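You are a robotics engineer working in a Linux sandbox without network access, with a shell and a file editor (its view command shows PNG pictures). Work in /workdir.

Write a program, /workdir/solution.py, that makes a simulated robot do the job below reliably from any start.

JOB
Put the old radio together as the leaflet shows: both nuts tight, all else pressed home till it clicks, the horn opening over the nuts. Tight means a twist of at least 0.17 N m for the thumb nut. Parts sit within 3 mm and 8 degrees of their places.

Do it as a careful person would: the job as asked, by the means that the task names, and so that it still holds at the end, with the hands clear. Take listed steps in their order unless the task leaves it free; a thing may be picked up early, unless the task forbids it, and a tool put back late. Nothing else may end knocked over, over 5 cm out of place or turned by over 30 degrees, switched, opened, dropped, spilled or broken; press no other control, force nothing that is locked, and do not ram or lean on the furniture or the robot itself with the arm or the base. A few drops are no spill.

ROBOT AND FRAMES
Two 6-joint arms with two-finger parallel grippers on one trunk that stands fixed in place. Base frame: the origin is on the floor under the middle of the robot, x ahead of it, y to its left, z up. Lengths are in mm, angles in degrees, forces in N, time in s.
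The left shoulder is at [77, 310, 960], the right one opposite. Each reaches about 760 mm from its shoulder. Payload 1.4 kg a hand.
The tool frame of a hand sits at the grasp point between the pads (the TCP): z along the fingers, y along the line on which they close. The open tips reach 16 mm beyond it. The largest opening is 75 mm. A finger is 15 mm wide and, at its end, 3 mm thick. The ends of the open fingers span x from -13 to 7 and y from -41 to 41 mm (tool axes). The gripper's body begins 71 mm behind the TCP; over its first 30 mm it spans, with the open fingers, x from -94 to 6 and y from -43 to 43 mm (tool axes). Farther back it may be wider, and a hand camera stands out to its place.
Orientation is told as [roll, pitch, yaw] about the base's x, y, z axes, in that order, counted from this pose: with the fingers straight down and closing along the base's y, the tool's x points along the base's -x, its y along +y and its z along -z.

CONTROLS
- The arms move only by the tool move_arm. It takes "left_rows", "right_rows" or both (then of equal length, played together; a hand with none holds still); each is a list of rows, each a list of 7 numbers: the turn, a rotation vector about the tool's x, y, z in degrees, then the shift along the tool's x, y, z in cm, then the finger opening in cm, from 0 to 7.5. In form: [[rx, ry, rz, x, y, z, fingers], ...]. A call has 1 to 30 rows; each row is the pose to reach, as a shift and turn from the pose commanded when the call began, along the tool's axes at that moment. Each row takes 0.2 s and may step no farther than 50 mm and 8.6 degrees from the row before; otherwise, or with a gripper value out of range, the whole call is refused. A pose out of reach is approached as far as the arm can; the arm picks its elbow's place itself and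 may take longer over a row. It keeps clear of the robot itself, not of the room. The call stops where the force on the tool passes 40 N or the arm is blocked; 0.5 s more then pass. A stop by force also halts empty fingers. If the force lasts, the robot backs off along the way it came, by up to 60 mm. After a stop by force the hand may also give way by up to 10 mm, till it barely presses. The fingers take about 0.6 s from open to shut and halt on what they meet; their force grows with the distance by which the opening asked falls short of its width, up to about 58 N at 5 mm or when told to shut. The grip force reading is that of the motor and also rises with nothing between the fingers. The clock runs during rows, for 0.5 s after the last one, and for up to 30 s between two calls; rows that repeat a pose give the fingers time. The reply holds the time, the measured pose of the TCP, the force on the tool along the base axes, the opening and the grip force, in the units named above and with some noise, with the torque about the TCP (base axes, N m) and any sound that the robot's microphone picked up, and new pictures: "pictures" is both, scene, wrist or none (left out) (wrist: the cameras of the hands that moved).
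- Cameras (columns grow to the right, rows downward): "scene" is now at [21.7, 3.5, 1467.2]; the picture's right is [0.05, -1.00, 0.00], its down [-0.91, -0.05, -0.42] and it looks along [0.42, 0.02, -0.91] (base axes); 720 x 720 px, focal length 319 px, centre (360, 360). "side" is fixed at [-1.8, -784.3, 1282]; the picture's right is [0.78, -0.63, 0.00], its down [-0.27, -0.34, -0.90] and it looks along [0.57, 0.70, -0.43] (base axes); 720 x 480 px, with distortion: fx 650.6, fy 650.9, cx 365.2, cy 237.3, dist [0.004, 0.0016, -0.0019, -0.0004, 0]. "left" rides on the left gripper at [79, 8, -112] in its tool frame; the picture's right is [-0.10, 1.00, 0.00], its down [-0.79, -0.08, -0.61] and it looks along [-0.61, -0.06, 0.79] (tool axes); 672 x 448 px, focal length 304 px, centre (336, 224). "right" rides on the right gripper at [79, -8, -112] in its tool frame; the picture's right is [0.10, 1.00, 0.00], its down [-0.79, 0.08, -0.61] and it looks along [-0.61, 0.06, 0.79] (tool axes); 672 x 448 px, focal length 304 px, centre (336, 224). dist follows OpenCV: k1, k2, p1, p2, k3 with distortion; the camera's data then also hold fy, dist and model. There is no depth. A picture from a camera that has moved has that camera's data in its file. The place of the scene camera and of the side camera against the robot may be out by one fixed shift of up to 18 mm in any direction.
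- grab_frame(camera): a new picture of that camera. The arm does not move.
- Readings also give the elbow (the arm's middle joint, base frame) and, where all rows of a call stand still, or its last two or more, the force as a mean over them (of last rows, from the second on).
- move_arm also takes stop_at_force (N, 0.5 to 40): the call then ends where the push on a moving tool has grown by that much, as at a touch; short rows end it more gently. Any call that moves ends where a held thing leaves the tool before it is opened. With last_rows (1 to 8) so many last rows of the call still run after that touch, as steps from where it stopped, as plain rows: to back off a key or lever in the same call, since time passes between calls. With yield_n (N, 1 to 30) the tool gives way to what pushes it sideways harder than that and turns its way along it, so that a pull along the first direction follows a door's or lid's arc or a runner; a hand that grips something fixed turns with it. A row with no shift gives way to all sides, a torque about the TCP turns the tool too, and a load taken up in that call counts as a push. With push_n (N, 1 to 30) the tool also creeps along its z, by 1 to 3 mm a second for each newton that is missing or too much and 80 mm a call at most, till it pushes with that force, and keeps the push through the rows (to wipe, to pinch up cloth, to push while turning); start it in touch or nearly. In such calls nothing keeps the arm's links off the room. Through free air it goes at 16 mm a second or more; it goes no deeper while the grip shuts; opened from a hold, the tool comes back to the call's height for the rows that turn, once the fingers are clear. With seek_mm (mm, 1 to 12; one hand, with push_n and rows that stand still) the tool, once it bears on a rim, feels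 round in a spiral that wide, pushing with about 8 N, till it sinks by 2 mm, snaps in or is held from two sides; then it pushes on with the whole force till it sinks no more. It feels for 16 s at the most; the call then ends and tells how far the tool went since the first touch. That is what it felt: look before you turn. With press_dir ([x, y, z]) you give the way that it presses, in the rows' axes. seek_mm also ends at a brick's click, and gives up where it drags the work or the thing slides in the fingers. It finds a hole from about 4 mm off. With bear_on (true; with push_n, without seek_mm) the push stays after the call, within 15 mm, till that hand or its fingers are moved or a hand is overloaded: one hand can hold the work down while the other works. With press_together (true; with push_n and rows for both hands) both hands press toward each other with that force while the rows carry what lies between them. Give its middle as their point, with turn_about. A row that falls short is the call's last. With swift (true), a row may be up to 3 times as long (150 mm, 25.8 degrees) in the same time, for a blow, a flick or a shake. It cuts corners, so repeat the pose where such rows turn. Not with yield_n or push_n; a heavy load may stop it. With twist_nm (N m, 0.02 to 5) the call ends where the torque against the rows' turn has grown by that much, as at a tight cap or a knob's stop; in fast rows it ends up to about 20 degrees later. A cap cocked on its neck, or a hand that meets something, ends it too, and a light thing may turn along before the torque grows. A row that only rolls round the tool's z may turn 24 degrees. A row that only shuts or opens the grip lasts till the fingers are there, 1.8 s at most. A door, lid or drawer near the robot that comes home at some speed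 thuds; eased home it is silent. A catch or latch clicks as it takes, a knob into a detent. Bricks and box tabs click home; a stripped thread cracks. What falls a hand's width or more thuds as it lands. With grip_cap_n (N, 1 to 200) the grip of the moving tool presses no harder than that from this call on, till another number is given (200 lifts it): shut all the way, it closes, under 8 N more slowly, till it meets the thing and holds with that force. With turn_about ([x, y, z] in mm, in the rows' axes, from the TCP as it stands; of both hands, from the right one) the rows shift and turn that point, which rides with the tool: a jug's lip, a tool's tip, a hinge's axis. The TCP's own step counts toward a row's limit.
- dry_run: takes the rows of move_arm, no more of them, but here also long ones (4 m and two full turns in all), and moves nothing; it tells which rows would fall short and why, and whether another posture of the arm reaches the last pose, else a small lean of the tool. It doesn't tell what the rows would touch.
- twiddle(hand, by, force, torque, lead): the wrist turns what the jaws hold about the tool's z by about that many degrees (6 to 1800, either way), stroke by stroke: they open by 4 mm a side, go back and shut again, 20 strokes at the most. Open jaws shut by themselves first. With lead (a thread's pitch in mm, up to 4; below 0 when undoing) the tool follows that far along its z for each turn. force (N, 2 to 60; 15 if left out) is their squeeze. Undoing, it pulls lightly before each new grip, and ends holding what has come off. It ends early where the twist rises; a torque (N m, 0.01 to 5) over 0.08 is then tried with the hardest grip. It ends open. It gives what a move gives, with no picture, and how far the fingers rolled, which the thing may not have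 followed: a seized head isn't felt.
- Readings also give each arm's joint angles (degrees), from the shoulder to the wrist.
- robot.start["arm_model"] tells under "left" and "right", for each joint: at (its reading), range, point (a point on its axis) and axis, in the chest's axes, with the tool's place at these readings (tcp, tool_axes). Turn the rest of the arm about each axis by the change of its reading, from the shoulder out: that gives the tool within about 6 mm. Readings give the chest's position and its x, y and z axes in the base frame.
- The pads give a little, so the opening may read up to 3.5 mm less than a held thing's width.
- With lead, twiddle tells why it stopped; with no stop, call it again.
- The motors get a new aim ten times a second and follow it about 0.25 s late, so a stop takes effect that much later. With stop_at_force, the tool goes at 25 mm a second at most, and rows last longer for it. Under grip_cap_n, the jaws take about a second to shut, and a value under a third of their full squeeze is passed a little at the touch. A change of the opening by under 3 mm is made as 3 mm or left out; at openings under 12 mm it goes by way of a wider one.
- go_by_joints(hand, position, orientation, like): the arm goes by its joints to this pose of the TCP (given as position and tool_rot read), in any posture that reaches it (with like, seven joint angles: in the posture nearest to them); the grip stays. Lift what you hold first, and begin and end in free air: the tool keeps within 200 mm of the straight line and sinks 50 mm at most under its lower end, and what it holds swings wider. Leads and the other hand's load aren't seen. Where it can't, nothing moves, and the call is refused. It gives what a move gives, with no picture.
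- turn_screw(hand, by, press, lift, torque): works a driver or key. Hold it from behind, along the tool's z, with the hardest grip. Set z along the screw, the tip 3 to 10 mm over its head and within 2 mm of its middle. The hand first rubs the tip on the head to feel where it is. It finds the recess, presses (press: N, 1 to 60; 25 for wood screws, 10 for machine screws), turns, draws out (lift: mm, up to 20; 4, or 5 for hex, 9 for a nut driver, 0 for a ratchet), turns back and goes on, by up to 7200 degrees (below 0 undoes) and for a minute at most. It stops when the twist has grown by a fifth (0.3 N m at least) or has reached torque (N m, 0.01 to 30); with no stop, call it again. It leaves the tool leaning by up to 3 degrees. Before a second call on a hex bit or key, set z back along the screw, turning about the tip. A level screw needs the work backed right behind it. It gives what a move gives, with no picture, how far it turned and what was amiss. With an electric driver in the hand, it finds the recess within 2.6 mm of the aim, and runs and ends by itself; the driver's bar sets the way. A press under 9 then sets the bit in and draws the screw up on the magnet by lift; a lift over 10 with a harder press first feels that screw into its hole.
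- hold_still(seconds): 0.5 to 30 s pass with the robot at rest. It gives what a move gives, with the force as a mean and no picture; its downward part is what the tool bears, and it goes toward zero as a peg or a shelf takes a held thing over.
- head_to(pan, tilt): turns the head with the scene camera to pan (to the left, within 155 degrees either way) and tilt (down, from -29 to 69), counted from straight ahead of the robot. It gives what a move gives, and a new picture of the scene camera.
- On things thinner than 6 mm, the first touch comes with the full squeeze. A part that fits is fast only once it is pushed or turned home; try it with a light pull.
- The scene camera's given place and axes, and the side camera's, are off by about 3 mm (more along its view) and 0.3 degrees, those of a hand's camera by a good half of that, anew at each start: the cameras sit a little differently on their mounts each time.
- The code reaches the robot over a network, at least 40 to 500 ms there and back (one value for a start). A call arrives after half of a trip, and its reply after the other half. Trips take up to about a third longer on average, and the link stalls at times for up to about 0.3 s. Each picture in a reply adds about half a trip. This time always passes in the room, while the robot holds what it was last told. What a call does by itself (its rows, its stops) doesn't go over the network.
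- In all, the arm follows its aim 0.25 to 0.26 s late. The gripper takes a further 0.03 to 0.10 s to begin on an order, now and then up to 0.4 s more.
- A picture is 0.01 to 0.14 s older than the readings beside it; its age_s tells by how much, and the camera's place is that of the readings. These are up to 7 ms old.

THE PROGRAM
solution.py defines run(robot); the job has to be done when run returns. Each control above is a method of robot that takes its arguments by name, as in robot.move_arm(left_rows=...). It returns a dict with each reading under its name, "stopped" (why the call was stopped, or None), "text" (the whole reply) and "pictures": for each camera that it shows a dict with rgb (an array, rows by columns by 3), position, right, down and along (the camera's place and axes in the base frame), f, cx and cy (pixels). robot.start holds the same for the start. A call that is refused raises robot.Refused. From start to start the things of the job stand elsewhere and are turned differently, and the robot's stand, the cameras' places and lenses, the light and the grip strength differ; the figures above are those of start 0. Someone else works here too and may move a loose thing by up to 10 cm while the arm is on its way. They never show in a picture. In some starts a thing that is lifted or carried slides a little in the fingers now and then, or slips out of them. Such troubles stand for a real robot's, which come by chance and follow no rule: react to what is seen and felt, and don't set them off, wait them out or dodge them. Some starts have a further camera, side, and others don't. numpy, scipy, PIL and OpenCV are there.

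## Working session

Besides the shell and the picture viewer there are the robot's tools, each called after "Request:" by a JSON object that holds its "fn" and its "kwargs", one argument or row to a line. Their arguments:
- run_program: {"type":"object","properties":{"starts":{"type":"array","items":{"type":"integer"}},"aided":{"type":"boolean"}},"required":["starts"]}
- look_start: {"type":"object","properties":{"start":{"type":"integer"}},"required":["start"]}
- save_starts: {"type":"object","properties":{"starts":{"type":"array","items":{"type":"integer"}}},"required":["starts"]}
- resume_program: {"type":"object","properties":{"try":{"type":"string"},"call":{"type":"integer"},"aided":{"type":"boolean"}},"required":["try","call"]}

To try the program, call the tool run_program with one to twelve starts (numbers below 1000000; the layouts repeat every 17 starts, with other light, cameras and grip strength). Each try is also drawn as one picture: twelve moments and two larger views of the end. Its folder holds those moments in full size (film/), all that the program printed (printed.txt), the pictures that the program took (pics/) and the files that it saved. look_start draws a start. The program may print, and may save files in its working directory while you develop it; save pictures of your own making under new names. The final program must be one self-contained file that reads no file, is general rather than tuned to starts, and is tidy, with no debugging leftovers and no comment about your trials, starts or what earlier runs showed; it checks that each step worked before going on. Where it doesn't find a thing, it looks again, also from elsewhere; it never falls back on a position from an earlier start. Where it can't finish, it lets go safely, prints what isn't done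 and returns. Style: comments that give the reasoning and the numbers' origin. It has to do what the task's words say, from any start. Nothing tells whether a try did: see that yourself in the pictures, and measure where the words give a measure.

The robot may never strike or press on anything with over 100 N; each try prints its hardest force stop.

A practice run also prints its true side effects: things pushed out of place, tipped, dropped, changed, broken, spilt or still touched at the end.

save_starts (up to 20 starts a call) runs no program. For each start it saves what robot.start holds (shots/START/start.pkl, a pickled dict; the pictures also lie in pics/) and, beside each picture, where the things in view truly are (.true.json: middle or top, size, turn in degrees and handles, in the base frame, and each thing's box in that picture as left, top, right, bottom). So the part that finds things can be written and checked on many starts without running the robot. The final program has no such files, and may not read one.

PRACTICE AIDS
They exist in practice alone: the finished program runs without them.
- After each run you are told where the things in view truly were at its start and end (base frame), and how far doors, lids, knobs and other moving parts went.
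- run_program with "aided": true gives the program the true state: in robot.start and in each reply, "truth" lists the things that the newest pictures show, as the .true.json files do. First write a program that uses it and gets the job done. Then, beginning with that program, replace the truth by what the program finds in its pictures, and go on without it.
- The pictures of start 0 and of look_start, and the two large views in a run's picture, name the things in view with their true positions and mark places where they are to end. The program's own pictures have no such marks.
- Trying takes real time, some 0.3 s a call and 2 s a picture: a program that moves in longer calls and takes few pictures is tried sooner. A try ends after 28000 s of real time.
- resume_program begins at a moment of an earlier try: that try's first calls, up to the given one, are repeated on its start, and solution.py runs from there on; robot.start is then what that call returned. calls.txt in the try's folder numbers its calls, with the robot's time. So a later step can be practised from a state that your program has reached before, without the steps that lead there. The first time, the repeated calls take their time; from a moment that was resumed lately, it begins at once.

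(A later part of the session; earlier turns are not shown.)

```bash
cd /workdir; cat src/e_bench.py
```

```text
# ---------------------------------------------------------------------------------------------
# What is known of the table and all on it, and how the cameras keep that up to date.
# ---------------------------------------------------------------------------------------------

class Thing:
    """T: its pose while it lies loose and is not lost. place: its pose in the cabinet.

    known:    where it was last laid down or seen from close by.
    mistakes: points at which the head camera took something else for it.
    lost:     where it fell from the fingers, till it has been set right again.
    turned:   for a nut, by how many degrees it has gone down its thread.
    """

    def __init__(self, kind):
        self.kind = kind
        self.T = self.place = self.known = self.lost = None
        self.mistakes, self.turned = [], 0

    @property
    def middle(self):
        return carry(self.T, self.kind.shape.middle)


def clash(shape, T, other, at):
    """Whether two things would share so much room that one of them must be a mistake."""
    return max(shape.sunk(other, inv(T) @ at), other.sunk(shape, inv(at) @ T)) > 0.2


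def ranked(fits):
    return sorted(fits, key=lambda fit: -fit[0])


def best_of(fits):
    return ranked(fits)[0]


def sight_lines(marks, eyes):
    shares = np.linspace(0.04, 0.85, 24)[:, None]
    return (1 - shares) * marks[..., None, :] + shares * eyes[:, None, None]


def levelled(T):
    return swing(T[:3, 2], Z, T[:3, 3]) @ T


class Bench:
    def __init__(self):
        self.things = [Thing(kind) for kind in PARTS + [HOLDER]]
        self.cabinet = self.table = self.wall = self.rim = None
        # The head camera's error, its picture from before anything fell, and what is new since.
        self.head_error, self.before, self.news = pose(), None, []

    def pose_of(self, thing):
        return thing.T if thing.place is None else self.cabinet @ thing.place

    def standing(self, skip=None, sure=False):
        """The shape and pose of all that is about, or only of what was seen from close by."""
        return [(CABINET, self.cabinet)] + [
            (thing.kind.shape, self.pose_of(thing)) for thing in self.things
            if thing is not skip and self.pose_of(thing) is not None
            and (not sure or thing.place is not None or thing.T is thing.known)]

    def neighbours(self, thing, within):
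        """The loose things that lie within about so many mm of this one, the nearest first."""
        def apart(other):
            points = carry(inv(thing.T) @ other.T, other.kind.shape.sparse)
            return thing.kind.shape.quick_distance(points).min()

        others = [other for other in self.things if other is not thing and other.T is not None]
        return sorted([other for other in others if apart(other) < within], key=apart)

    def clearance(self, centres, radii, skip=None, table_grace=0):
        """The least room, up to 30 mm, that each set of balls has."""
        points = centres.reshape(-1, 3)
        radii = np.broadcast_to(radii, centres.shape[:-1]).ravel()
        x, z = points[:, 0], points[:, 2] - self.table
        # The leaflet leans back by 16 degrees; the robot's own stand ends at about x = 130.
        near = np.minimum.reduce([z + table_grace, 0.96 * (self.wall + 0.28 * z - x),
                                  np.maximum(x - 140, points[:, 2] - 1050)]) - radii
        low = np.flatnonzero(z - radii < 280)
        points, radii = points[low], radii[low]
        # A thing may well still be where it was, though the head camera no longer makes it out.
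        doubts = [(thing.kind.shape, thing.known) for thing in self.things
                  if thing is not skip and thing.known is not None and thing.known is not thing.T]
        for shape, T in self.standing(skip) + doubts:
            ends = carry(T, grid(*zip(shape.low, shape.high)))
            close = np.arange(len(low))
            for k in (1, 0, 2):
                off = np.abs(points[close, k] - ends[:, k].mean()) - np.ptp(ends[:, k]) / 2
                close = close[off < radii[close] + 30]
            if len(close):
                room = shape.quick_distance(carry(inv(T), points[close])) - radii[close]
                near[low[close]] = np.minimum(near[low[close]], room)
        return np.minimum(near.reshape(centres.shape[:-1]).min(-1), 30)

    def hidden(self, marks, eyes, skip=None):
        """For each eye and each of its marks, whether something stands in the line of sight."""
        return self.clearance(sight_lines(marks, eyes), 0, skip, table_grace=99) < 1

    def inland(self, points):
        """How far the points lie inside the table's rim."""
        return -(points[..., :2] @ self.rim[:, :2].T + self.rim[:, 2]).max(-1)

    def bare_table(self, eye):
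        """Points of the table that nothing should hide from `eye`."""
        points = grid(range(200, int(self.wall), 12), range(-700, 700, 12), [self.table])
        points = points[self.inland(points) > 15]
        rising = (eye - points) / np.maximum(eye[2] - points[:, 2:], 1)
        rays = points[:, None] + np.array([5, 30, 60])[:, None] * rising[:, None]
        return points[self.clearance(rays, 0, table_grace=99) > 10]

    def grounds(self, view):
        """Which pixels look onto the table, and which onto the panel."""
        pixels = np.stack(np.meshgrid(*map(np.arange, view.free.shape[::-1])), -1)
        below = view.on_level(pixels, self.table)
        on_panel = carry(inv(self.cabinet), view.on_level(pixels, self.cabinet[2, 3]))
        on_panel = (np.abs(on_panel[..., :2]) < (84, 174)).all(-1) & (view.eye[2] > self.cabinet[2, 3])
        return (self.inland(below) > 0) & (below[..., 0] < self.wall - 5) & ~on_panel, on_panel

    @staticmethod
    def mute_greys(view, on_table, on_panel):
        """Floor, leaflet and panel are grey like some of the parts: there only hues count."""
        view.evidence = view.evidence.copy()
        grey = on_panel & (view.tone[..., 2] < -0.3) | ~on_table & ~on_panel
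        for colour in (BLACK, CHROME, CREAM, BROWN, PINE):
            view.evidence[colour][grey] = np.minimum(view.evidence[colour][grey], 0)

    # ----- The head camera sees the whole table, to some 3 mm.

    def first_sight(self, picture):
        """Finds the cabinet, and from it the table. Tells whether that worked."""
        view = View(picture)
        ahead = np.array([520, 0, 800])
        view.read_colours(grid(range(330, 650, 15), range(-450, 450, 15), [740]))
        T, slide = view.match(CABINET, shift(ahead) @ turn(Z, np.arange(0, 360, 6)), 260, 8)[:2]
        T = view.slid(CABINET, T, slide, "level")
        T, slide = view.match(CABINET, T @ turn(Z, grid((0, 180), range(-4, 5, 2)).sum(1)), 15, 2.5)[:2]
        T = view.slid(CABINET, T, slide, "level")
        T, found, _ = view.fit(CABINET, T, T, (0.3, 0.3, 2, 10, 10, 20), [2] * 4 + [1] * 5)
        TRACE("first sight", found)
        if found < 0.5:
            return False
        # The cabinet stands level, which takes the tilt out of the camera's given pose.
        self.cabinet, self.head_error = levelled(T), levelled(T) @ inv(T)
        self.table = self.cabinet[2, 3] - PANEL_HEIGHT
        # The leaflets stand 30 to 50 mm behind the cabinet; from there on all is out of bounds.
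        self.wall = self.cabinet[0, 3] + CABINET.high[0] + 30
        view.T = self.head_error @ view.T
        points = grid(range(100, 1000, 5), range(-1000, 1000, 5), [self.table])
        wood = view.at(view.evidence[WOOD], view.project(points)[0]).reshape(180, -1) > -0.5
        patches = ndimage.label(ndimage.binary_opening(wood, iterations=2))[0].ravel()
        # A row of parts may cut the wood in two, so all patches near the cabinet belong to it.
        near = patches[CABINET.distance(carry(inv(self.cabinet), points)) < 120]
        self.rim = ConvexHull(points[np.isin(patches, near[near > 0]), :2]).equations
        return True

    def survey(self, picture):
        """Finds the cabinet and all loose things anew."""
        view = View(picture)
        view.T = self.head_error @ view.T
        view.read_colours(self.bare_table(view.eye))
        T, slide = view.match(CABINET, self.cabinet @ turn(Z, np.arange(-24, 25, 3)), 130, 4)[:2]
        T = view.slid(CABINET, T, slide, "level")
        T, found, _ = view.fit(CABINET, T, T, (0.01, 0.01, 2, 5, 5, 0.01), [2, 2, 1.5, 1, 1])
        # The arms are calibrated on the cabinet's first pose, so only a real move counts.
        moved = carry(T, CABINET.sparse) - carry(self.cabinet, CABINET.sparse)
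        if found > 0.45 and np.abs(moved).max() > 3:
            self.cabinet = T
        self.find_things(view, [thing for thing in self.things if thing.place is None])
        if all(thing.lost is None for thing in self.things):
            self.before = view.rgb
        self.news = self.changes(view)

    def changes(self, view):
        """Points where something has turned up that no known thing accounts for.

        A fallen part may show none of its colours, as when its brass mirrors the dark panel.
        """
        on_table, on_panel = self.grounds(view)
        change = np.abs(view.rgb - self.before).max(2) > 8 + 0.08 * self.before.max(2)
        change &= on_panel | on_table & (view.evidence[WOOD] < -0.5)
        for shape, T in self.standing()[1:]:
            change &= ~view.covered(shape, carry(T, shape.points), 5)
        blobs, count = ndimage.label(ndimage.binary_dilation(change, iterations=4))
        points = []
        for pixels in (np.argwhere(change & (blobs == k + 1)) for k in range(count)):
            if len(pixels) >= 12:
                level = self.table + PANEL_HEIGHT * np.median(on_panel[tuple(pixels.T)]).round()
                points.append(view.on_level(pixels.mean(0)[::-1], level + 8) - 8 * Z)
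        return points

    def find_things(self, view, things):
        """Looks for these things all over the table and the panel."""
        view.hide(CABINET, carry(self.cabinet, CABINET.points[CABINET.colours != PANEL]), 2)
        for thing in self.things:
            if thing not in things and self.pose_of(thing) is not None:
                view.hide(thing.kind.shape, carry(self.pose_of(thing), thing.kind.shape.points), 3)
        on_table, on_panel = self.grounds(view)
        view.read_colours(self.bare_table(view.eye), view.wood, on_table)
        self.mute_greys(view, on_table, on_panel)
        levels = np.where(on_panel, self.cabinet[2, 3], np.where(on_table, self.table, np.nan))
        # Large things of a plain colour first: a nut would fit into the brass of any of them.
        order = [HORN, GREEN_COIL, BLUE_COIL, RED_VALVE, GOLD_VALVE, LINK, SILVER_VALVE, BROWN_KNOB,
                 CREAM_KNOB, NUT, HOLDER]
        # What still lies where it did comes before all that, so that no twin is taken for it.
        sought = [thing for thing in things if not self.stayed(view, thing)]
        for thing in things:
            if thing in sought:
                thing.T = None
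            else:
                view.hide(thing.kind.shape, carry(thing.T, thing.kind.shape.points), 0)
        for thing in sorted(sought, key=lambda thing: order.index(thing.kind)):
            thing.T = self.search(view, thing, levels)
            if thing.T is not None:
                view.hide(thing.kind.shape, carry(thing.T, thing.kind.shape.points), 0)

    @staticmethod
    def stayed(view, thing):
        if thing.T is None:
            return False
        _, slide, _, share = view.match(thing.kind.shape, [thing.T], 6)
        if share > 0.55 and np.abs(slide).max() > 2:
            thing.T = view.slid(thing.kind.shape, thing.T, slide, "level")
        return share > 0.55

    def search(self, view, thing, levels):
        """The pose of the best match for a thing, or None."""
        kind, shape = thing.kind, thing.kind.shape
        signs = np.maximum(view.evidence[kind.colour], 0) * view.free * np.isfinite(levels)
        signs = cv2.GaussianBlur(signs, (0, 0), 3)
        peaks = np.argwhere((signs == ndimage.maximum_filter(signs, 17)) & (signs > 0.1))
        peaks = peaks[np.argsort(-signs[tuple(peaks.T)])]
        mark = shape.points[shape.colours == kind.colour].mean(0)
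        matches = []
        peaks = [peak for peak in peaks if np.isfinite(levels[tuple(peak)])]
        for v, u in peaks[:16 // len(kind.rests)]:
            for k, rest in enumerate(kind.rests):
                poses = kind.lying(levels[v, u] * Z, 15, [rest])
                poses = shift([view.on_level((u, v), p[2]) - p for p in carry(poses, mark)]) @ poses
                for some in np.array_split(poses, len(poses) // 7 + 1):
                    T, slide, score, _ = view.match(shape, some, 25 + shape.radius / 4)
                    odds = 1 if k < kind.usual else 0.6
                    matches.append((score * odds, view.slid(shape, T, slide, "level"), odds))
        best, tried = (0, None), []
        for _, T, odds in ranked(matches):
            ends = carry(T, [shape.middle, shape.middle + 20 * Z])
            if (len(tried) == 7 or any(np.abs(ends - other).max() < 6 for other in tried)
                    or any(np.abs(ends[0] - point).max() < 20 for point in thing.mistakes)):
                continue
            tried.append(ends)
            T, slide, score, share = view.match(shape, self.turned(kind, T, range(-9, 10, 3)), 5)
            T = view.slid(shape, T, slide, "level")
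            T, found, _ = view.fit(shape, T, shift(carry(T, shape.middle)), (0.01, 0.01, 2, 2, 2, 0.01),
                                   (1, 1, 0.8))
            score *= (0.2 + found) * odds
            if share > 0.4 and score > best[0]:
                if not any(clash(shape, T, *other) for other in self.standing()[1:]):
                    best = (score, T)
        return best[1]

    @staticmethod
    def turned(kind, T, degrees):
        if kind.round and abs(T[2, 2]) > 0.99:
            return T[None]
        return turn(Z, np.array(degrees), carry(T, kind.shape.middle)) @ T

    # ----- The hand cameras see to some tenths of a mm.

    def look(self, arm):
        """A view of the hand's camera, without the fingers."""
        view = View(arm.picture(), arm.camera(arm.q))
        for hull in hand_hulls(arm.opening):
            view.hide_hull(carry(arm.tool(), hull), 2)
        view.read_colours(self.bare_table(view.eye), arm.wood, self.without(view, arm).free)
        arm.wood = view.wood
        TRACE("look", self, arm)
        return view

    def without(self, view, arm, shape=None, T=None):
        """The view less what the arm holds, and less all that may hide some of `shape` at T."""
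        view = copy.copy(view)
        view.free = view.free.copy()
        if arm.held and arm.held.kind.shape is not shape:
            held = arm.held.kind.shape
            view.hide(held, carry(arm.part, held.points), 2)
        if shape:
            middle, points = carry(T, shape.middle), carry(T, shape.points)
            # What is lower than this hides too little of it to matter.
            lowest, depth = min(middle[2] - 4, points[:, 2].min() + 12), view.project(middle)[1]
            if shape is CABINET:
                lowest, depth = T[2, 3] + 1, np.inf
            elif self.level(middle) > self.table:
                view.hide_sunk(shape, T, self.cabinet[2, 3] - 3, 0)
            for other, at in self.standing():
                if other is not shape or np.linalg.norm(at[:3, 3] - T[:3, 3]) > 1:
                    points = carry(at, other.points)
                    if other is CABINET:
                        # Its near wall lies behind what leans on it; only the far ones tell.
                        points = points[((points - view.eye) @ at[:3, :3] * other.normals).sum(1) > 0]
                    view.hide(other, points[points[:, 2] > lowest], 1.5, depth)
        return view

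    def only_for(self, view, arm, thing, T):
        """The view with just those pixels and colours left that tell of a thing near T."""
        shape = thing.kind.shape
        view = self.without(view, arm, shape, T)
        self.mute_greys(view, *self.grounds(view))
        # Brass that faces the camera squarely glares white.
        glare = view.tone[..., 2] > 0.25
        view.evidence[BRASS][glare] = np.maximum(view.evidence[BRASS][glare], 0)
        for other, at in self.standing(thing, sure=True):
            # A colour tells nothing where it would show without the thing, as at its own socket.
            for colour in np.intersect1d(other.colours, shape.colours):
                behind = view.covered(other, carry(at, other.points[other.colours == colour]), 2)
                view.evidence[colour][behind] = np.minimum(view.evidence[colour][behind], 0)
        return view

    def find_cabinet(self, view, arm, degrees):
        """The cabinet's pose as a hand sees it whose camera may point so many degrees wrong.

        Gives also the share of its edges found and the fit's weight, in the camera's axes.
        """
        view, T = self.without(view, arm, CABINET, self.cabinet), self.cabinet
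        for spread, reach, grain in [(degrees, 20, 5), (degrees / 4, 8, 2.5)][int(degrees < 1):]:
            turns = turn(grid(*[(-spread, 0, spread)] * 3) @ view.T[:3, :3].T, 1, view.eye)
            T = view.slid(CABINET, *view.match(CABINET, turns @ T, reach + 3 * spread, grain)[:2], "swung")
        return view.fit(CABINET, T, view.T, [degrees] * 3 + [4 * degrees] * 3,
                        (4, 4, 3, 3, 2, 2, 1.5, 1.5, 1, 1, 0.8, 0.8))

    def find_socket(self, view, arm, at):
        """The cabinet's pose as seen close by, true above all at its point `at`; or None."""
        clear = self.without(view, arm, CABINET, self.cabinet)

        def settled(T):
            T, found, _ = clear.fit(CABINET, T, T @ shift(at), (0.4, 0.4, 1, 3, 3, 2),
                                    (3, 3, 2, 2, 1.5, 1, 1, 0.8))
            return found, T

        # The arm is good to 5 mm, and a ring's inner edge is only that far from its outer one.
        fits = [settled(self.cabinet)]
        if fits[0][0] < 0.86:
            fits += [settled(T) for T in shift(grid(*[(-2.5, 2.5)] * 3)) @ self.cabinet]
        for reach in (8, 25):
            if best_of(fits)[0] < 0.6:
                turns = turn(Z, np.linspace(-reach, reach, 9) / 4, carry(self.cabinet, at))
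                T, slide = clear.match(CABINET, turns @ self.cabinet, reach, 2)[:2]
                fits.append(settled(clear.slid(CABINET, T, slide, "level")))
        found, T = best_of(fits)
        TRACE("socket", clear, CABINET, T, found)
        return T if found > 0.5 else None

    def find_loose(self, view, arm, thing, thorough):
        """Finds how a thing lies that is known to some 20 mm. Tells whether it was found.

        Unless `thorough`, the pose that it was thought to have is good enough if it fits well.
        """
        kind, shape, view = thing.kind, thing.kind.shape, self.only_for(view, arm, thing, thing.T)

        def settled(T, spread, odds=1.0):
            T, score = view.hunt(shape, T, shift(carry(T, shape.middle)), spread)
            T, found, _ = view.fit(shape, T, shift(carry(T, shape.middle)),
                                   np.minimum(spread, (1, 1, 1, 0.7, 0.7, 0.7)), (1, 1, 0.8))
            # What would be mostly hidden can be imagined anywhere.
            shown = view.at(view.free, view.project(carry(T, shape.sparse))[0]).mean()
            odds *= self.odds(thing, T) * np.interp(shown, (0.3, 0.6), (0, 1))
            TRACE("loose", view, shape, T, found, score, odds)
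            return max(score, 0) * (0.3 + found) * odds, found, T

        def guesses(rests, step):
            """For each rest and each sixth of a turn the pose whose colours match best."""
            middle, matches = carry(best_of(fits)[2], shape.middle), []
            for rest in rests:
                poses = kind.lying([*middle[:2], self.level(middle)], step, [rest])
                for some in np.array_split(poses, max(len(poses) * step // 60, 1)):
                    T, slide, score, _ = view.match(shape, some, 25)
                    T = view.slid(shape, T, slide, "level")
                    matches.append((score * self.odds(thing, T), T))
            return [T for _, T in ranked(matches)]

        # The head camera is good to 6 mm.
        fits = [settled(thing.T, (0.3, 0.3, 6, 6, 6, 0.3))]
        if thorough or fits[0][1] < 0.75:
            for k, rest in enumerate(kind.rests):
                usual = k < kind.usual or thing.lost is not None
                for T in guesses([rest], 10)[:6 if usual and thorough else 2]:
                    fits.append(settled(T, (0.3, 0.3, 5, 4, 4, 0.3), 0.9 if usual else 0.75))
        if best_of(fits)[1] < 0.85:
            # It may lie with an end on a neighbour.
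            fits += [settled(T, (8, 8, 4, 4, 4, 5), 0.8) for _, _, T in ranked(fits)[:4 if thorough else 1]]
        if thorough and best_of(fits)[1] < kind.least + 0.15:
            for T in guesses(kind.leans, 20)[:12:2]:
                fits.append(settled(settled(T, (12, 12, 10, 5, 5, 6))[2], (4, 4, 4, 2, 2, 4), 0.7))
        score, found, T = best_of(fits)
        if found < kind.least or score < 12:
            return False
        thing.T = thing.known = T
        return True

    def odds(self, thing, T):
        """How likely a pose is by the room that it would share with what is known to be there."""
        odds, seats = 1.0, [self.cabinet @ seat for kind, seat in zip(PARTS, SEATS) if kind is thing.kind]
        if T[2, 2] > 0.97 and any(np.linalg.norm((T - seat)[:3, 3]) < 10 for seat in seats):
            return odds
        for other, at in self.standing(thing, sure=True):
            depth = -other.quick_distance(carry(inv(at) @ T, thing.kind.shape.sparse)).min()
            odds *= np.interp(depth, (4, 8), (1, 0 if other is CABINET else 0.5))
        return odds

    def confirm(self, view, arm, thing):
        """Corrects the pose of a thing that has been seen from close by. Tells whether it fits."""
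        shape, view = thing.kind.shape, self.only_for(view, arm, thing, thing.T)
        frame, fits = shift(thing.middle), []
        # Two views of a hand's camera agree within 2 mm, but a lean hardly shows from above.
        tries = [(0, None, (3, 3, 2, 2, 1.5)), (0.03, (0.3, 0.3, 1.5, 2, 2, 1.5), ()),
                 (0.12, (4, 4, 3, 3, 3, 3), ())]
        if thing.kind is HORN:
            # Its bell may fill the picture, so that colours tell nothing and a mm is 3 pixels.
            tries += [(0.06, None, (8, 8, 6, 6, 4, 4, 3, 3, 2, 2, 1.5))]
        for doubt, spread, widths in tries:
            if fits and best_of(fits)[1] > 0.8:
                break
            T = view.hunt(shape, thing.T, frame, spread)[0] if spread else thing.T
            T, found, _ = view.fit(shape, T, frame, (0.5, 0.5, 1, 1.5, 1.5, 1.5), widths + (1, 1, 0.8))
            TRACE("loose", view, shape, T, found)
            fits.append((found - doubt, found, T))
        _, found, T = best_of(fits)
        if found > thing.kind.least:
            thing.T = thing.known = T
        return found > thing.kind.least

    def level(self, point):
        """The height of what lies under a point: the panel or the table."""
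        over = (np.abs(carry(inv(self.cabinet), point)[:2]) < (80, 170)).all()
        return self.table + PANEL_HEIGHT * over

    def find_held(self, view, arm):
        """Corrects the held part's pose in the hand. Gives the share of its edges found."""
        shape, tool = arm.held.kind.shape, arm.tool()
        view = self.only_for(view, arm, arm.held, arm.part)
        pinch = tool @ shift(5 * Z)

        def settled(T, spread, widths=()):
            T, found, _ = view.fit(shape, T, pinch, spread, widths + (2, 1.5, 1, 1, 0.8))
            score = view.weigh(shape, T, pose()[None])[0]
            TRACE("held", view, shape, T, found, score)
            return score, found, T

        firm = (1, 1.5, 1, 1, 0.5, 1)
        score, found, T = settled(tool @ arm.anchor, firm)
        if found < 0.8 and arm.opening > 45:
            # Only a coil's ring is that wide, and it can roll between the pads.
            for rolled in [settled(T @ turn(X, roll, 51 * Z), firm) for roll in (-4, 4, -8, 8)]:
                if rolled[0] > score and rolled[1] > found + 0.06:
                    score, found, T = rolled
                    arm.anchor = inv(tool) @ T
        # Between flat pads it can only slide along them or swivel about the closing line.
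        if found < 0.8:
            # By a few mm or degrees, as the fingers shut: the edges tell that best.
            moves = [shift(way) for way in (0 * X, 5 * X, -5 * X, 5 * Z, -5 * Z)] + list(turn(Y, np.array([-10, 10])))
            nudged = [settled(pinch @ move @ inv(pinch) @ T, (1, 6, 1, 3, 0.5, 3), (4, 4, 3, 3)) for move in moves]
            nudged = max(nudged, key=lambda fit: fit[1] * (fit[0] > score - 1))
            if nudged[0] > score - 1 and nudged[1] > max(found + 0.1, 0.72):
                score, found, T = nudged
                TRACE("nudged", inv(tool @ arm.anchor) @ T)
                arm.anchor = inv(tool) @ T
        if found < 0.8:
            # By more, in a slip: the colours tell that best.
            slid = settled(view.hunt(shape, T, pinch, (2, 10, 2, 4, 0.7, 4))[0], [0.7] * 6)
            if slid[0] > score + 0.1 * abs(score) + 2 and slid[1] > found + 0.08:
                _, found, T = slid
                TRACE("slid", inv(tool @ arm.anchor) @ T)
                arm.anchor = inv(tool) @ T
        arm.grip = inv(tool) @ T
        return found

    def find_horn(self, views, arm):
        """The held horn's pose from views that the other hand took of it and of its socket."""
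        shape, T, pinch = HORN.shape, arm.part, arm.tool()
        for view in views:
            view.hide_sunk(shape, T, self.cabinet[2, 3] + 1, 1)
            self.mute_greys(view, *self.grounds(view))
        for spread in ((3, 4, 3, 2.5, 2.5, 2.5), [1] * 6):
            T = views[0].hunt(shape, T, pinch, spread, views[1:])[0]

        def settled(T, spread):
            shares, weight = [], 0
            for view in views * 2:
                T, found, weight = view.fit(shape, T, T, spread, (1.5, 1, 0.8), weight)
                shares.append(found)
            TRACE("horns", views, shape, T, shares[-2:])
            return shares[-2:], T

        # The whole shape gives its lean, but where the plug is the plug itself tells best.
        whole, T = settled(T, (2, 2, 2, 4, 4, 4))
        for view in views:
            view.free &= view.covered(shape, carry(T, shape.points[shape.points[:, 2] < 40]), 4)
        plug, better = settled(T, (0.01, 0.01, 0.01, 2, 2, 2))
        return better if min(plug) > 0.35 else T if np.mean(whole) > 0.5 else None
```

```bash
cd /workdir; cat src/c_vision.py
```

```text
# ---------------------------------------------------------------------------------------------
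# Seeing. A shape is first matched by its colours, then fitted by its edges.
# ---------------------------------------------------------------------------------------------

# log(red / green), log(green / blue) and log(brightness), each less the table's, so that a
# camera's cast and the light drop out. Mean and spread of the pixels of each material.
PALETTE = [
    (WOOD, 0.8, (0.00, 0.00, -0.02), (0.02, 0.03, 0.10)),
    (WOOD, 0.2, (0.02, 0.01, -0.40), (0.03, 0.04, 0.22)),
    (BRASS, 0.5, (0.01, 0.30, -0.28), (0.05, 0.14, 0.22)),
    (BRASS, 0.2, (0.16, 0.62, -0.78), (0.07, 0.17, 0.18)),
    (BRASS, 0.3, (-0.07, 0.18, 0.08), (0.05, 0.14, 0.20)),
    (BLACK, 0.5, (0.00, 0.00, -1.15), (0.08, 0.15, 0.38)),
    (BLACK, 0.5, (-0.14, -0.25, -0.90), (0.05, 0.08, 0.32)),
    (CHROME, 0.6, (-0.17, -0.27, -0.36), (0.04, 0.06, 0.38)),
    (CHROME, 0.4, (-0.04, -0.07, -0.55), (0.05, 0.08, 0.24)),
    (RED, 1.0, (0.55, -0.19, -0.40), (0.16, 0.08, 0.25)),
    (GREEN, 1.0, (-0.54, -0.01, -0.55), (0.13, 0.07, 0.30)),
    (BLUE, 1.0, (-0.41, -0.65, -0.45), (0.10, 0.11, 0.30)),
    (BROWN, 0.5, (0.10, -0.08, -0.58), (0.05, 0.07, 0.18)),
    (BROWN, 0.5, (0.13, 0.16, -1.00), (0.07, 0.12, 0.30)),
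    (CREAM, 0.65, (-0.13, -0.14, 0.13), (0.04, 0.05, 0.20)),
    (CREAM, 0.35, (-0.05, -0.03, -0.40), (0.03, 0.04, 0.20)),
    (WHITE, 1.0, (-0.20, -0.31, 0.30), (0.03, 0.05, 0.14)),
    (PANEL, 1.0, (-0.15, -0.29, -0.82), (0.04, 0.06, 0.34)),
    (PINE, 1.0, (-0.02, -0.01, 0.09), (0.02, 0.03, 0.06)),
]
# Glossy things partly take on the look of what they mirror: material, look, share.
GLOSS = [(BROWN, CHROME, 0.12), (BROWN, CREAM, 0.12), (BLACK, CHROME, 0.15), (RED, BROWN, 0.15),
         (CHROME, WHITE, 0.1)]


class View:
    """A picture, the pose of its camera (x right, y down, z ahead) and which pixels count."""

    def __init__(self, picture, T=None):
        if T is None:
            axes = np.array([picture[k] for k in ("right", "down", "along")]).T
            T = rigid(pose(axes, picture["position"]))
        self.T, self.f = T, picture["f"]
        self.centre = np.array([picture["cx"], picture["cy"]]) - 0.5
        self.rgb = cv2.GaussianBlur(picture["rgb"].astype(np.float32), (0, 0), 0.6)
        self.free = np.pad(np.ones(np.array(self.rgb.shape[:2]) - 2, np.uint8), 1)
        self.wood = self.tone = self.evidence = None
        # How sharply the picture changes along x and along y, and the product of both, against
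        # the sharpest change nearby. A change of hue counts double, as shading hardly alters it.
        grey = self.rgb.mean(2, keepdims=True)
        hues = np.dstack([grey, 1.15 * (self.rgb - grey)])
        along_y, along_x = np.gradient(hues, axis=(0, 1)) / (cv2.blur(grey, (7, 7))[..., None] + 20)
        ridges = np.stack([(along_x ** 2).sum(2), (along_y ** 2).sum(2), (along_x * along_y).sum(2)])
        self.ridges = ridges / (cv2.dilate(ridges[0] + ridges[1], np.ones((5, 5))) + 0.035 ** 2)

    @property
    def eye(self):
        return self.T[:3, 3]

    def project(self, points):
        p = carry(inv(self.T), points)
        return p[..., :2] / np.maximum(p[..., 2:], 20) * self.f + self.centre, p[..., 2]

    def ray(self, pixels):
        flat = (np.asarray(pixels) - self.centre) / self.f
        return unit(np.concatenate([flat, np.ones(flat.shape[:-1] + (1,))], -1) @ self.T[:3, :3].T)

    def on_level(self, pixels, z):
        ray = self.ray(pixels)
        return self.eye + ray * (z - self.eye[2]) / np.minimum(ray[..., 2:], -1e-3)

    def at(self, image, pixels):
        """The image's values at these pixels, zero outside of it."""
        u, v = np.round(pixels).astype(int).T
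        inside = (u >= 0) & (v >= 0) & (u < image.shape[1]) & (v < image.shape[0])
        return (image[v * inside, u * inside].T * inside).T

    def hide_hull(self, points, margin):
        pixels, depth = self.project(points)
        if depth.max() > 20:
            hull = cv2.convexHull(np.round(np.clip(pixels, -5000, 5000)).astype(np.int32))
            cv2.fillConvexPoly(self.free, hull, 0)
            cv2.polylines(self.free, [hull], True, 0, 2 * margin + 1)

    def hide_balls(self, centres, radii):
        for pixel, depth, radius in zip(*self.project(centres), radii):
            if depth > 20:
                cv2.circle(self.free, tuple(map(int, pixel)), int(radius * self.f / depth) + 2, 0, -1)

    def covered(self, shape, points, margin, before=np.inf):
        """The pixels that a thing's points cover, up to the depth `before`, with a margin in mm."""
        pixels, depth = self.project(points)
        some = (depth > 20) & (depth < before) & (self.at(self.free + 1, pixels) > 0)
        covered = np.zeros_like(self.free)
        if some.any():
            covered[tuple(np.round(pixels[some]).astype(int).T[::-1])] = 1
            scale = self.f / max(np.median(depth[some]), 60)
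            size = 2 * int(round((margin + 0.5 * shape.fine) * scale)) + 1
            covered = cv2.dilate(covered, np.ones((size, size)))
        return covered > 0

    def hide(self, shape, points, margin, before=np.inf):
        self.free[self.covered(shape, points, margin, before)] = 0

    def hide_sunk(self, shape, T, level, margin):
        """Hides what of a thing lies below a level, as in its socket."""
        facing = ((carry(inv(T), self.eye) - shape.points) * shape.normals).sum(1) > 0
        points = carry(T, shape.points[facing])
        self.hide(shape, points[points[:, 2] < level], margin)

    def read_colours(self, table_points, wood=None, usual=True):
        """Weighs for each pixel and material how much better it fits than the picture's mix.

        Only the `usual` pixels are asked for that mix and for the table's colour. That colour is
        read at `table_points`; where too few of them show, `wood` stands for it.
        """
        r, g, b = np.log(self.rgb + 8).transpose(2, 0, 1)
        tone = np.dstack([r - g, g - b, np.log(self.rgb.mean(2) + 8)])
        (pixels, depth), usual = self.project(table_points), self.free * usual > 0
        seen = self.at(tone, pixels[(depth > 20) & self.at(usual, pixels)])
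        if len(seen) >= 60 or wood is None:
            # Shadows and most things are darker than the table.
            wood = np.median(seen[seen[:, 2] >= np.percentile(seen[:, 2], 35)], 0)
        self.wood, self.tone = wood, tone - wood
        fits = np.zeros((PINE + 1,) + self.free.shape, np.float32)
        for colour, share, mean, spread in PALETTE:
            off = (((self.tone - np.float32(mean)) / np.float32(spread)) ** 2).sum(2)
            # Student's t with five degrees of freedom forgives glints and mixed pixels.
            fits[colour] += (1 + off / 5) ** -4 * float(share / np.prod(spread))
        for colour, look, share in GLOSS:
            fits[colour] += share * fits[look]
        fits += 0.05
        some = fits[:, ::4, ::4][:, usual[::4, ::4]]
        mix = np.maximum((some / some.sum(0)).sum(1) / (some.shape[1] + 1), 0.04)
        self.evidence = np.log(0.15 + 0.85 * fits / np.tensordot(mix / mix.sum(), fits, 1))

    def cover(self, shape, T, step):
        """The pixels, `step` apart, that the shape covers, the material at each and its point."""
        rays = unit(shape.points - carry(inv(T), self.eye))
        facing = (rays * shape.normals).sum(1)
        front, points = np.flatnonzero(facing < 0), carry(T, shape.points)
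        pixels, depth = self.project(points[front])
        order = np.argsort(depth)
        cells = np.round(pixels[order] / step).astype(int)
        first = np.unique(cells @ [1, 100000], return_index=True)[1]
        # Where chrome mirrors what lies below it, its colour tells nothing.
        mirrored = (rays - 2 * facing[:, None] * shape.normals) @ T[2, :3]
        first = first[((shape.colours != CHROME) | (mirrored > -0.04))[front[order[first]]]]
        return cells[first] * step, shape.colours[front[order[first]]], points[front[order[first]]]

    def match(self, shape, poses, reach, grain=None):
        """The best of the poses, each also slid in the picture by up to `reach` mm.

        Gives the pose, the slide in pixels, the sum of the evidence and the agreeing share.
        """
        middle = carry(poses[0], shape.middle)
        scale = self.f / max(self.project(middle)[1], 60)
        step = int(max(1, round(scale * (grain or shape.radius / 20))))
        n = int(np.ceil(reach * scale / step))
        covers = [self.cover(shape, T, step) for T in poses]
        pixels = np.vstack([c[0] for c in covers])
        size = np.array(self.free.shape[::-1])
        low = np.clip(pixels.min(0), -n * step, size) - n * step
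        high = np.clip(pixels.max(0), 0, size + n * step) + n * step
        u, v = [np.arange(a, max(b, a + 2 * n * step) + 1, step) for a, b in zip(low, high)]
        inside = np.outer((v >= 0) & (v < size[1]), (u >= 0) & (u < size[0]))
        rows, columns = np.ix_(np.clip(v, 0, size[1] - 1), np.clip(u, 0, size[0] - 1))
        evidence = self.evidence[:, rows, columns] * (self.free[rows, columns] * inside)
        windows = sliding_window_view(evidence, (2 * n + 1, 2 * n + 1), (1, 2))
        # Of equally good slides the shortest is wanted.
        slides = np.stack(np.meshgrid(*[np.arange(-n, n + 1)] * 2), -1)
        toll = 0.02 * np.linalg.norm(slides, axis=2)
        best = (poses[0], np.zeros(2), -np.inf, 0.0)
        for T, (pixels, colours, _) in zip(poses, covers):
            cells = (pixels - low) // step - n
            some = ((cells >= 0) & (cells < windows.shape[2:0:-1])).all(1)
            each = windows[colours[some], cells[some, 1], cells[some, 0]]
            sums = each.sum(0) - toll
            k = np.unravel_index(sums.argmax(), sums.shape)
            if sums[k] * step ** 2 > best[2]:
                each = each[:, k[0], k[1]]
                share = (each > 0).sum() / max((each != 0).sum(), 0.4 * len(pixels))
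                best = (T, slides[k] * step, sums[k] * step ** 2, share)
        return best

    def slid(self, shape, T, slide, how):
        """The pose moved by `slide` pixels: on its "level", "across" the view, or "swung"."""
        middle = carry(T, shape.middle)
        pixel = self.project(middle)[0]
        if how == "level":
            return shift(self.on_level(pixel + slide, middle[2]) - self.on_level(pixel, middle[2])) @ T
        swung = swing(self.ray(pixel), self.ray(pixel + slide), self.eye)
        return swung @ T if how == "swung" else shift(carry(swung, middle) - middle) @ T

    def weigh(self, shape, T, moves):
        """How well colours and edges bear out the shape after each of these small moves from T."""
        scale = self.f / max(self.project(carry(T, shape.middle))[1], 60)
        step = max(1, scale * shape.radius / 16, 1.5 * scale * shape.fine)
        _, colours, inside = self.cover(shape, T, step)
        outline, normals = shape.edges(carry(inv(T), self.eye))
        nx, ny = unit((normals @ T[:3, :3].T @ self.T[:3, :3])[:, :2]).T

        def spots(points):
            p = (inv(self.T) @ moves)[:, :3] @ np.r_[points.T, np.ones((1, len(points)))]
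            u, v = (p[:, :2] / np.maximum(p[:, 2:], 20) * self.f).transpose(1, 0, 2)
            u, v = [np.clip(a + c + 0.5, 0, size - 1).astype(int)
                    for a, c, size in zip((u, v), self.centre, self.free.shape[::-1])]
            return v, u, self.free[v, u]

        v, u, free = spots(inside)
        colour = (self.evidence[colours, v, u] * free).sum(1) * (step / scale) ** 2
        v, u, free = spots(carry(T, outline))
        xx, yy, xy = self.ridges[:, v, u]
        across = xx * nx ** 2 + yy * ny ** 2 + 2 * xy * nx * ny
        edge = (np.maximum(3 * across - 2 * (xx + yy), 0) * free).sum(1) * 2 * shape.fine
        # 25 square mm of colour or 3 mm of edge count as one piece of evidence.
        return colour / 25 + edge / 3

    def hunt(self, shape, T, frame, spread, others=()):
        """The pose near T that this view and any others bear out best, and its score; `spread`
        as in fit().

        Moves are drawn at random, each lot round the best tenth of the last.
        """
        random, spread = np.random.default_rng(0), np.array(spread, float)
        sixes, now = random.normal(0, 1.3, (900, 6)), pose()
        for lot in range(7):
            moves = frame @ shift(sixes[:, 3:] * spread[3:]) @ turn(sixes[:, :3] * spread[:3]) @ inv(frame)
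            scores = sum(view.weigh(shape, now @ T, moves @ inv(now)) for view in (self, *others))
            scores -= 0.5 * (sixes ** 2).sum(1)
            order = np.argsort(-scores)
            best, now = sixes[order[:30]], moves[order[0]]
            mixes = random.normal(0, 1.25 / np.sqrt(30), (270, 30))
            sixes = np.vstack([best, best[:8].mean(0) + mixes @ (best - best.mean(0))])
        return now @ T, scores.max()

    def fit(self, shape, T, frame, spread, widths, known=0):
        """Moves the pose till the shape's edges lie on the picture's.

        spread: how unsure the pose is about (degrees) and along (mm) the axes of `frame`.
        known:  the weight matrix of another picture that the pose has been fitted to already.
        widths: how far off, in pixels, an edge is sought in each round.
        Gives the pose, the share of the visible edge that was found, and the weight matrix that
        the picture lends to these six moves.
        """
        total, prior = np.zeros(6), np.diag(1 / np.array(spread, float) ** 2) + known
        for width in widths:
            points, normals = shape.edges(carry(inv(T), self.eye))
            points, normals = carry(T, points), normals @ T[:3, :3].T
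            pixels, depth = self.project(points)
            seen = (depth > 40) & (self.at(self.free, pixels) > 0)
            if seen.sum() < 12:
                return T, 0.0, np.zeros((6, 6))
            points, normals, pixels, depth = points[seen], normals[seen], pixels[seen], depth[seen]
            across = (normals @ self.T[:3, :3])[:, :2]
            steps = np.arange(-3 * width - 0.5, 3 * width + 0.6, 0.5)
            # Nearer than the fingertips, the shape's own errors outgrow a pixel.
            coarse = np.maximum(140 / depth, 1)
            probes = pixels[:, None] + steps[:, None] * (unit(across) * coarse[:, None])[:, None]
            rgb = cv2.remap(self.rgb, probes.astype(np.float32), None, cv2.INTER_LINEAR,
                            borderMode=cv2.BORDER_REPLICATE)
            change = rgb[:, 2:] - rgb[:, :-2]
            grey = change.mean(2, keepdims=True)
            # A change of hue counts double, as shading and glints hardly alter it.
            sharp = grey[..., 0] ** 2 + 4 * ((change - grey) ** 2).mean(2)
            sharp /= (rgb.mean((1, 2))[:, None] + 20) ** 2
            pull = (sharp / (sharp.max(1, keepdims=True) + 0.03 ** 2)) ** 2
            pull *= np.exp(-0.5 * (steps[1:-1] / width) ** 2)
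            off, found = (pull @ steps[1:-1]) / (pull.sum(1) + 1e-9), pull.max(1)
            slopes = normals * (self.f / depth / np.linalg.norm(across, axis=1))[:, None]
            slopes = slopes @ frame[:3, :3]
            slopes = np.c_[np.radians(np.cross(carry(inv(frame), points), slopes)), slopes]
            # Errors along an edge go together, so all points count as 40 at most, each good to
            # 0.3 px in the picture and to 0.2 mm in the shape.
            weights = found * min(1, 40 / (found.sum() + 1e-9)) / (0.3 ** 2 + (0.2 * self.f / depth) ** 2)
            weight = slopes.T @ (slopes * weights[:, None])
            move = np.linalg.solve(weight + prior, slopes.T @ (weights * off * coarse) - prior @ total)
            total += move
            T = rigid(frame @ shift(move[3:]) @ turn(move[:3]) @ inv(frame) @ T)
        # A few points of edge fit anywhere.
        return T, np.sum((found > 0.4) & (np.abs(off) < 0.7)) / max(len(off), 30), weight
```

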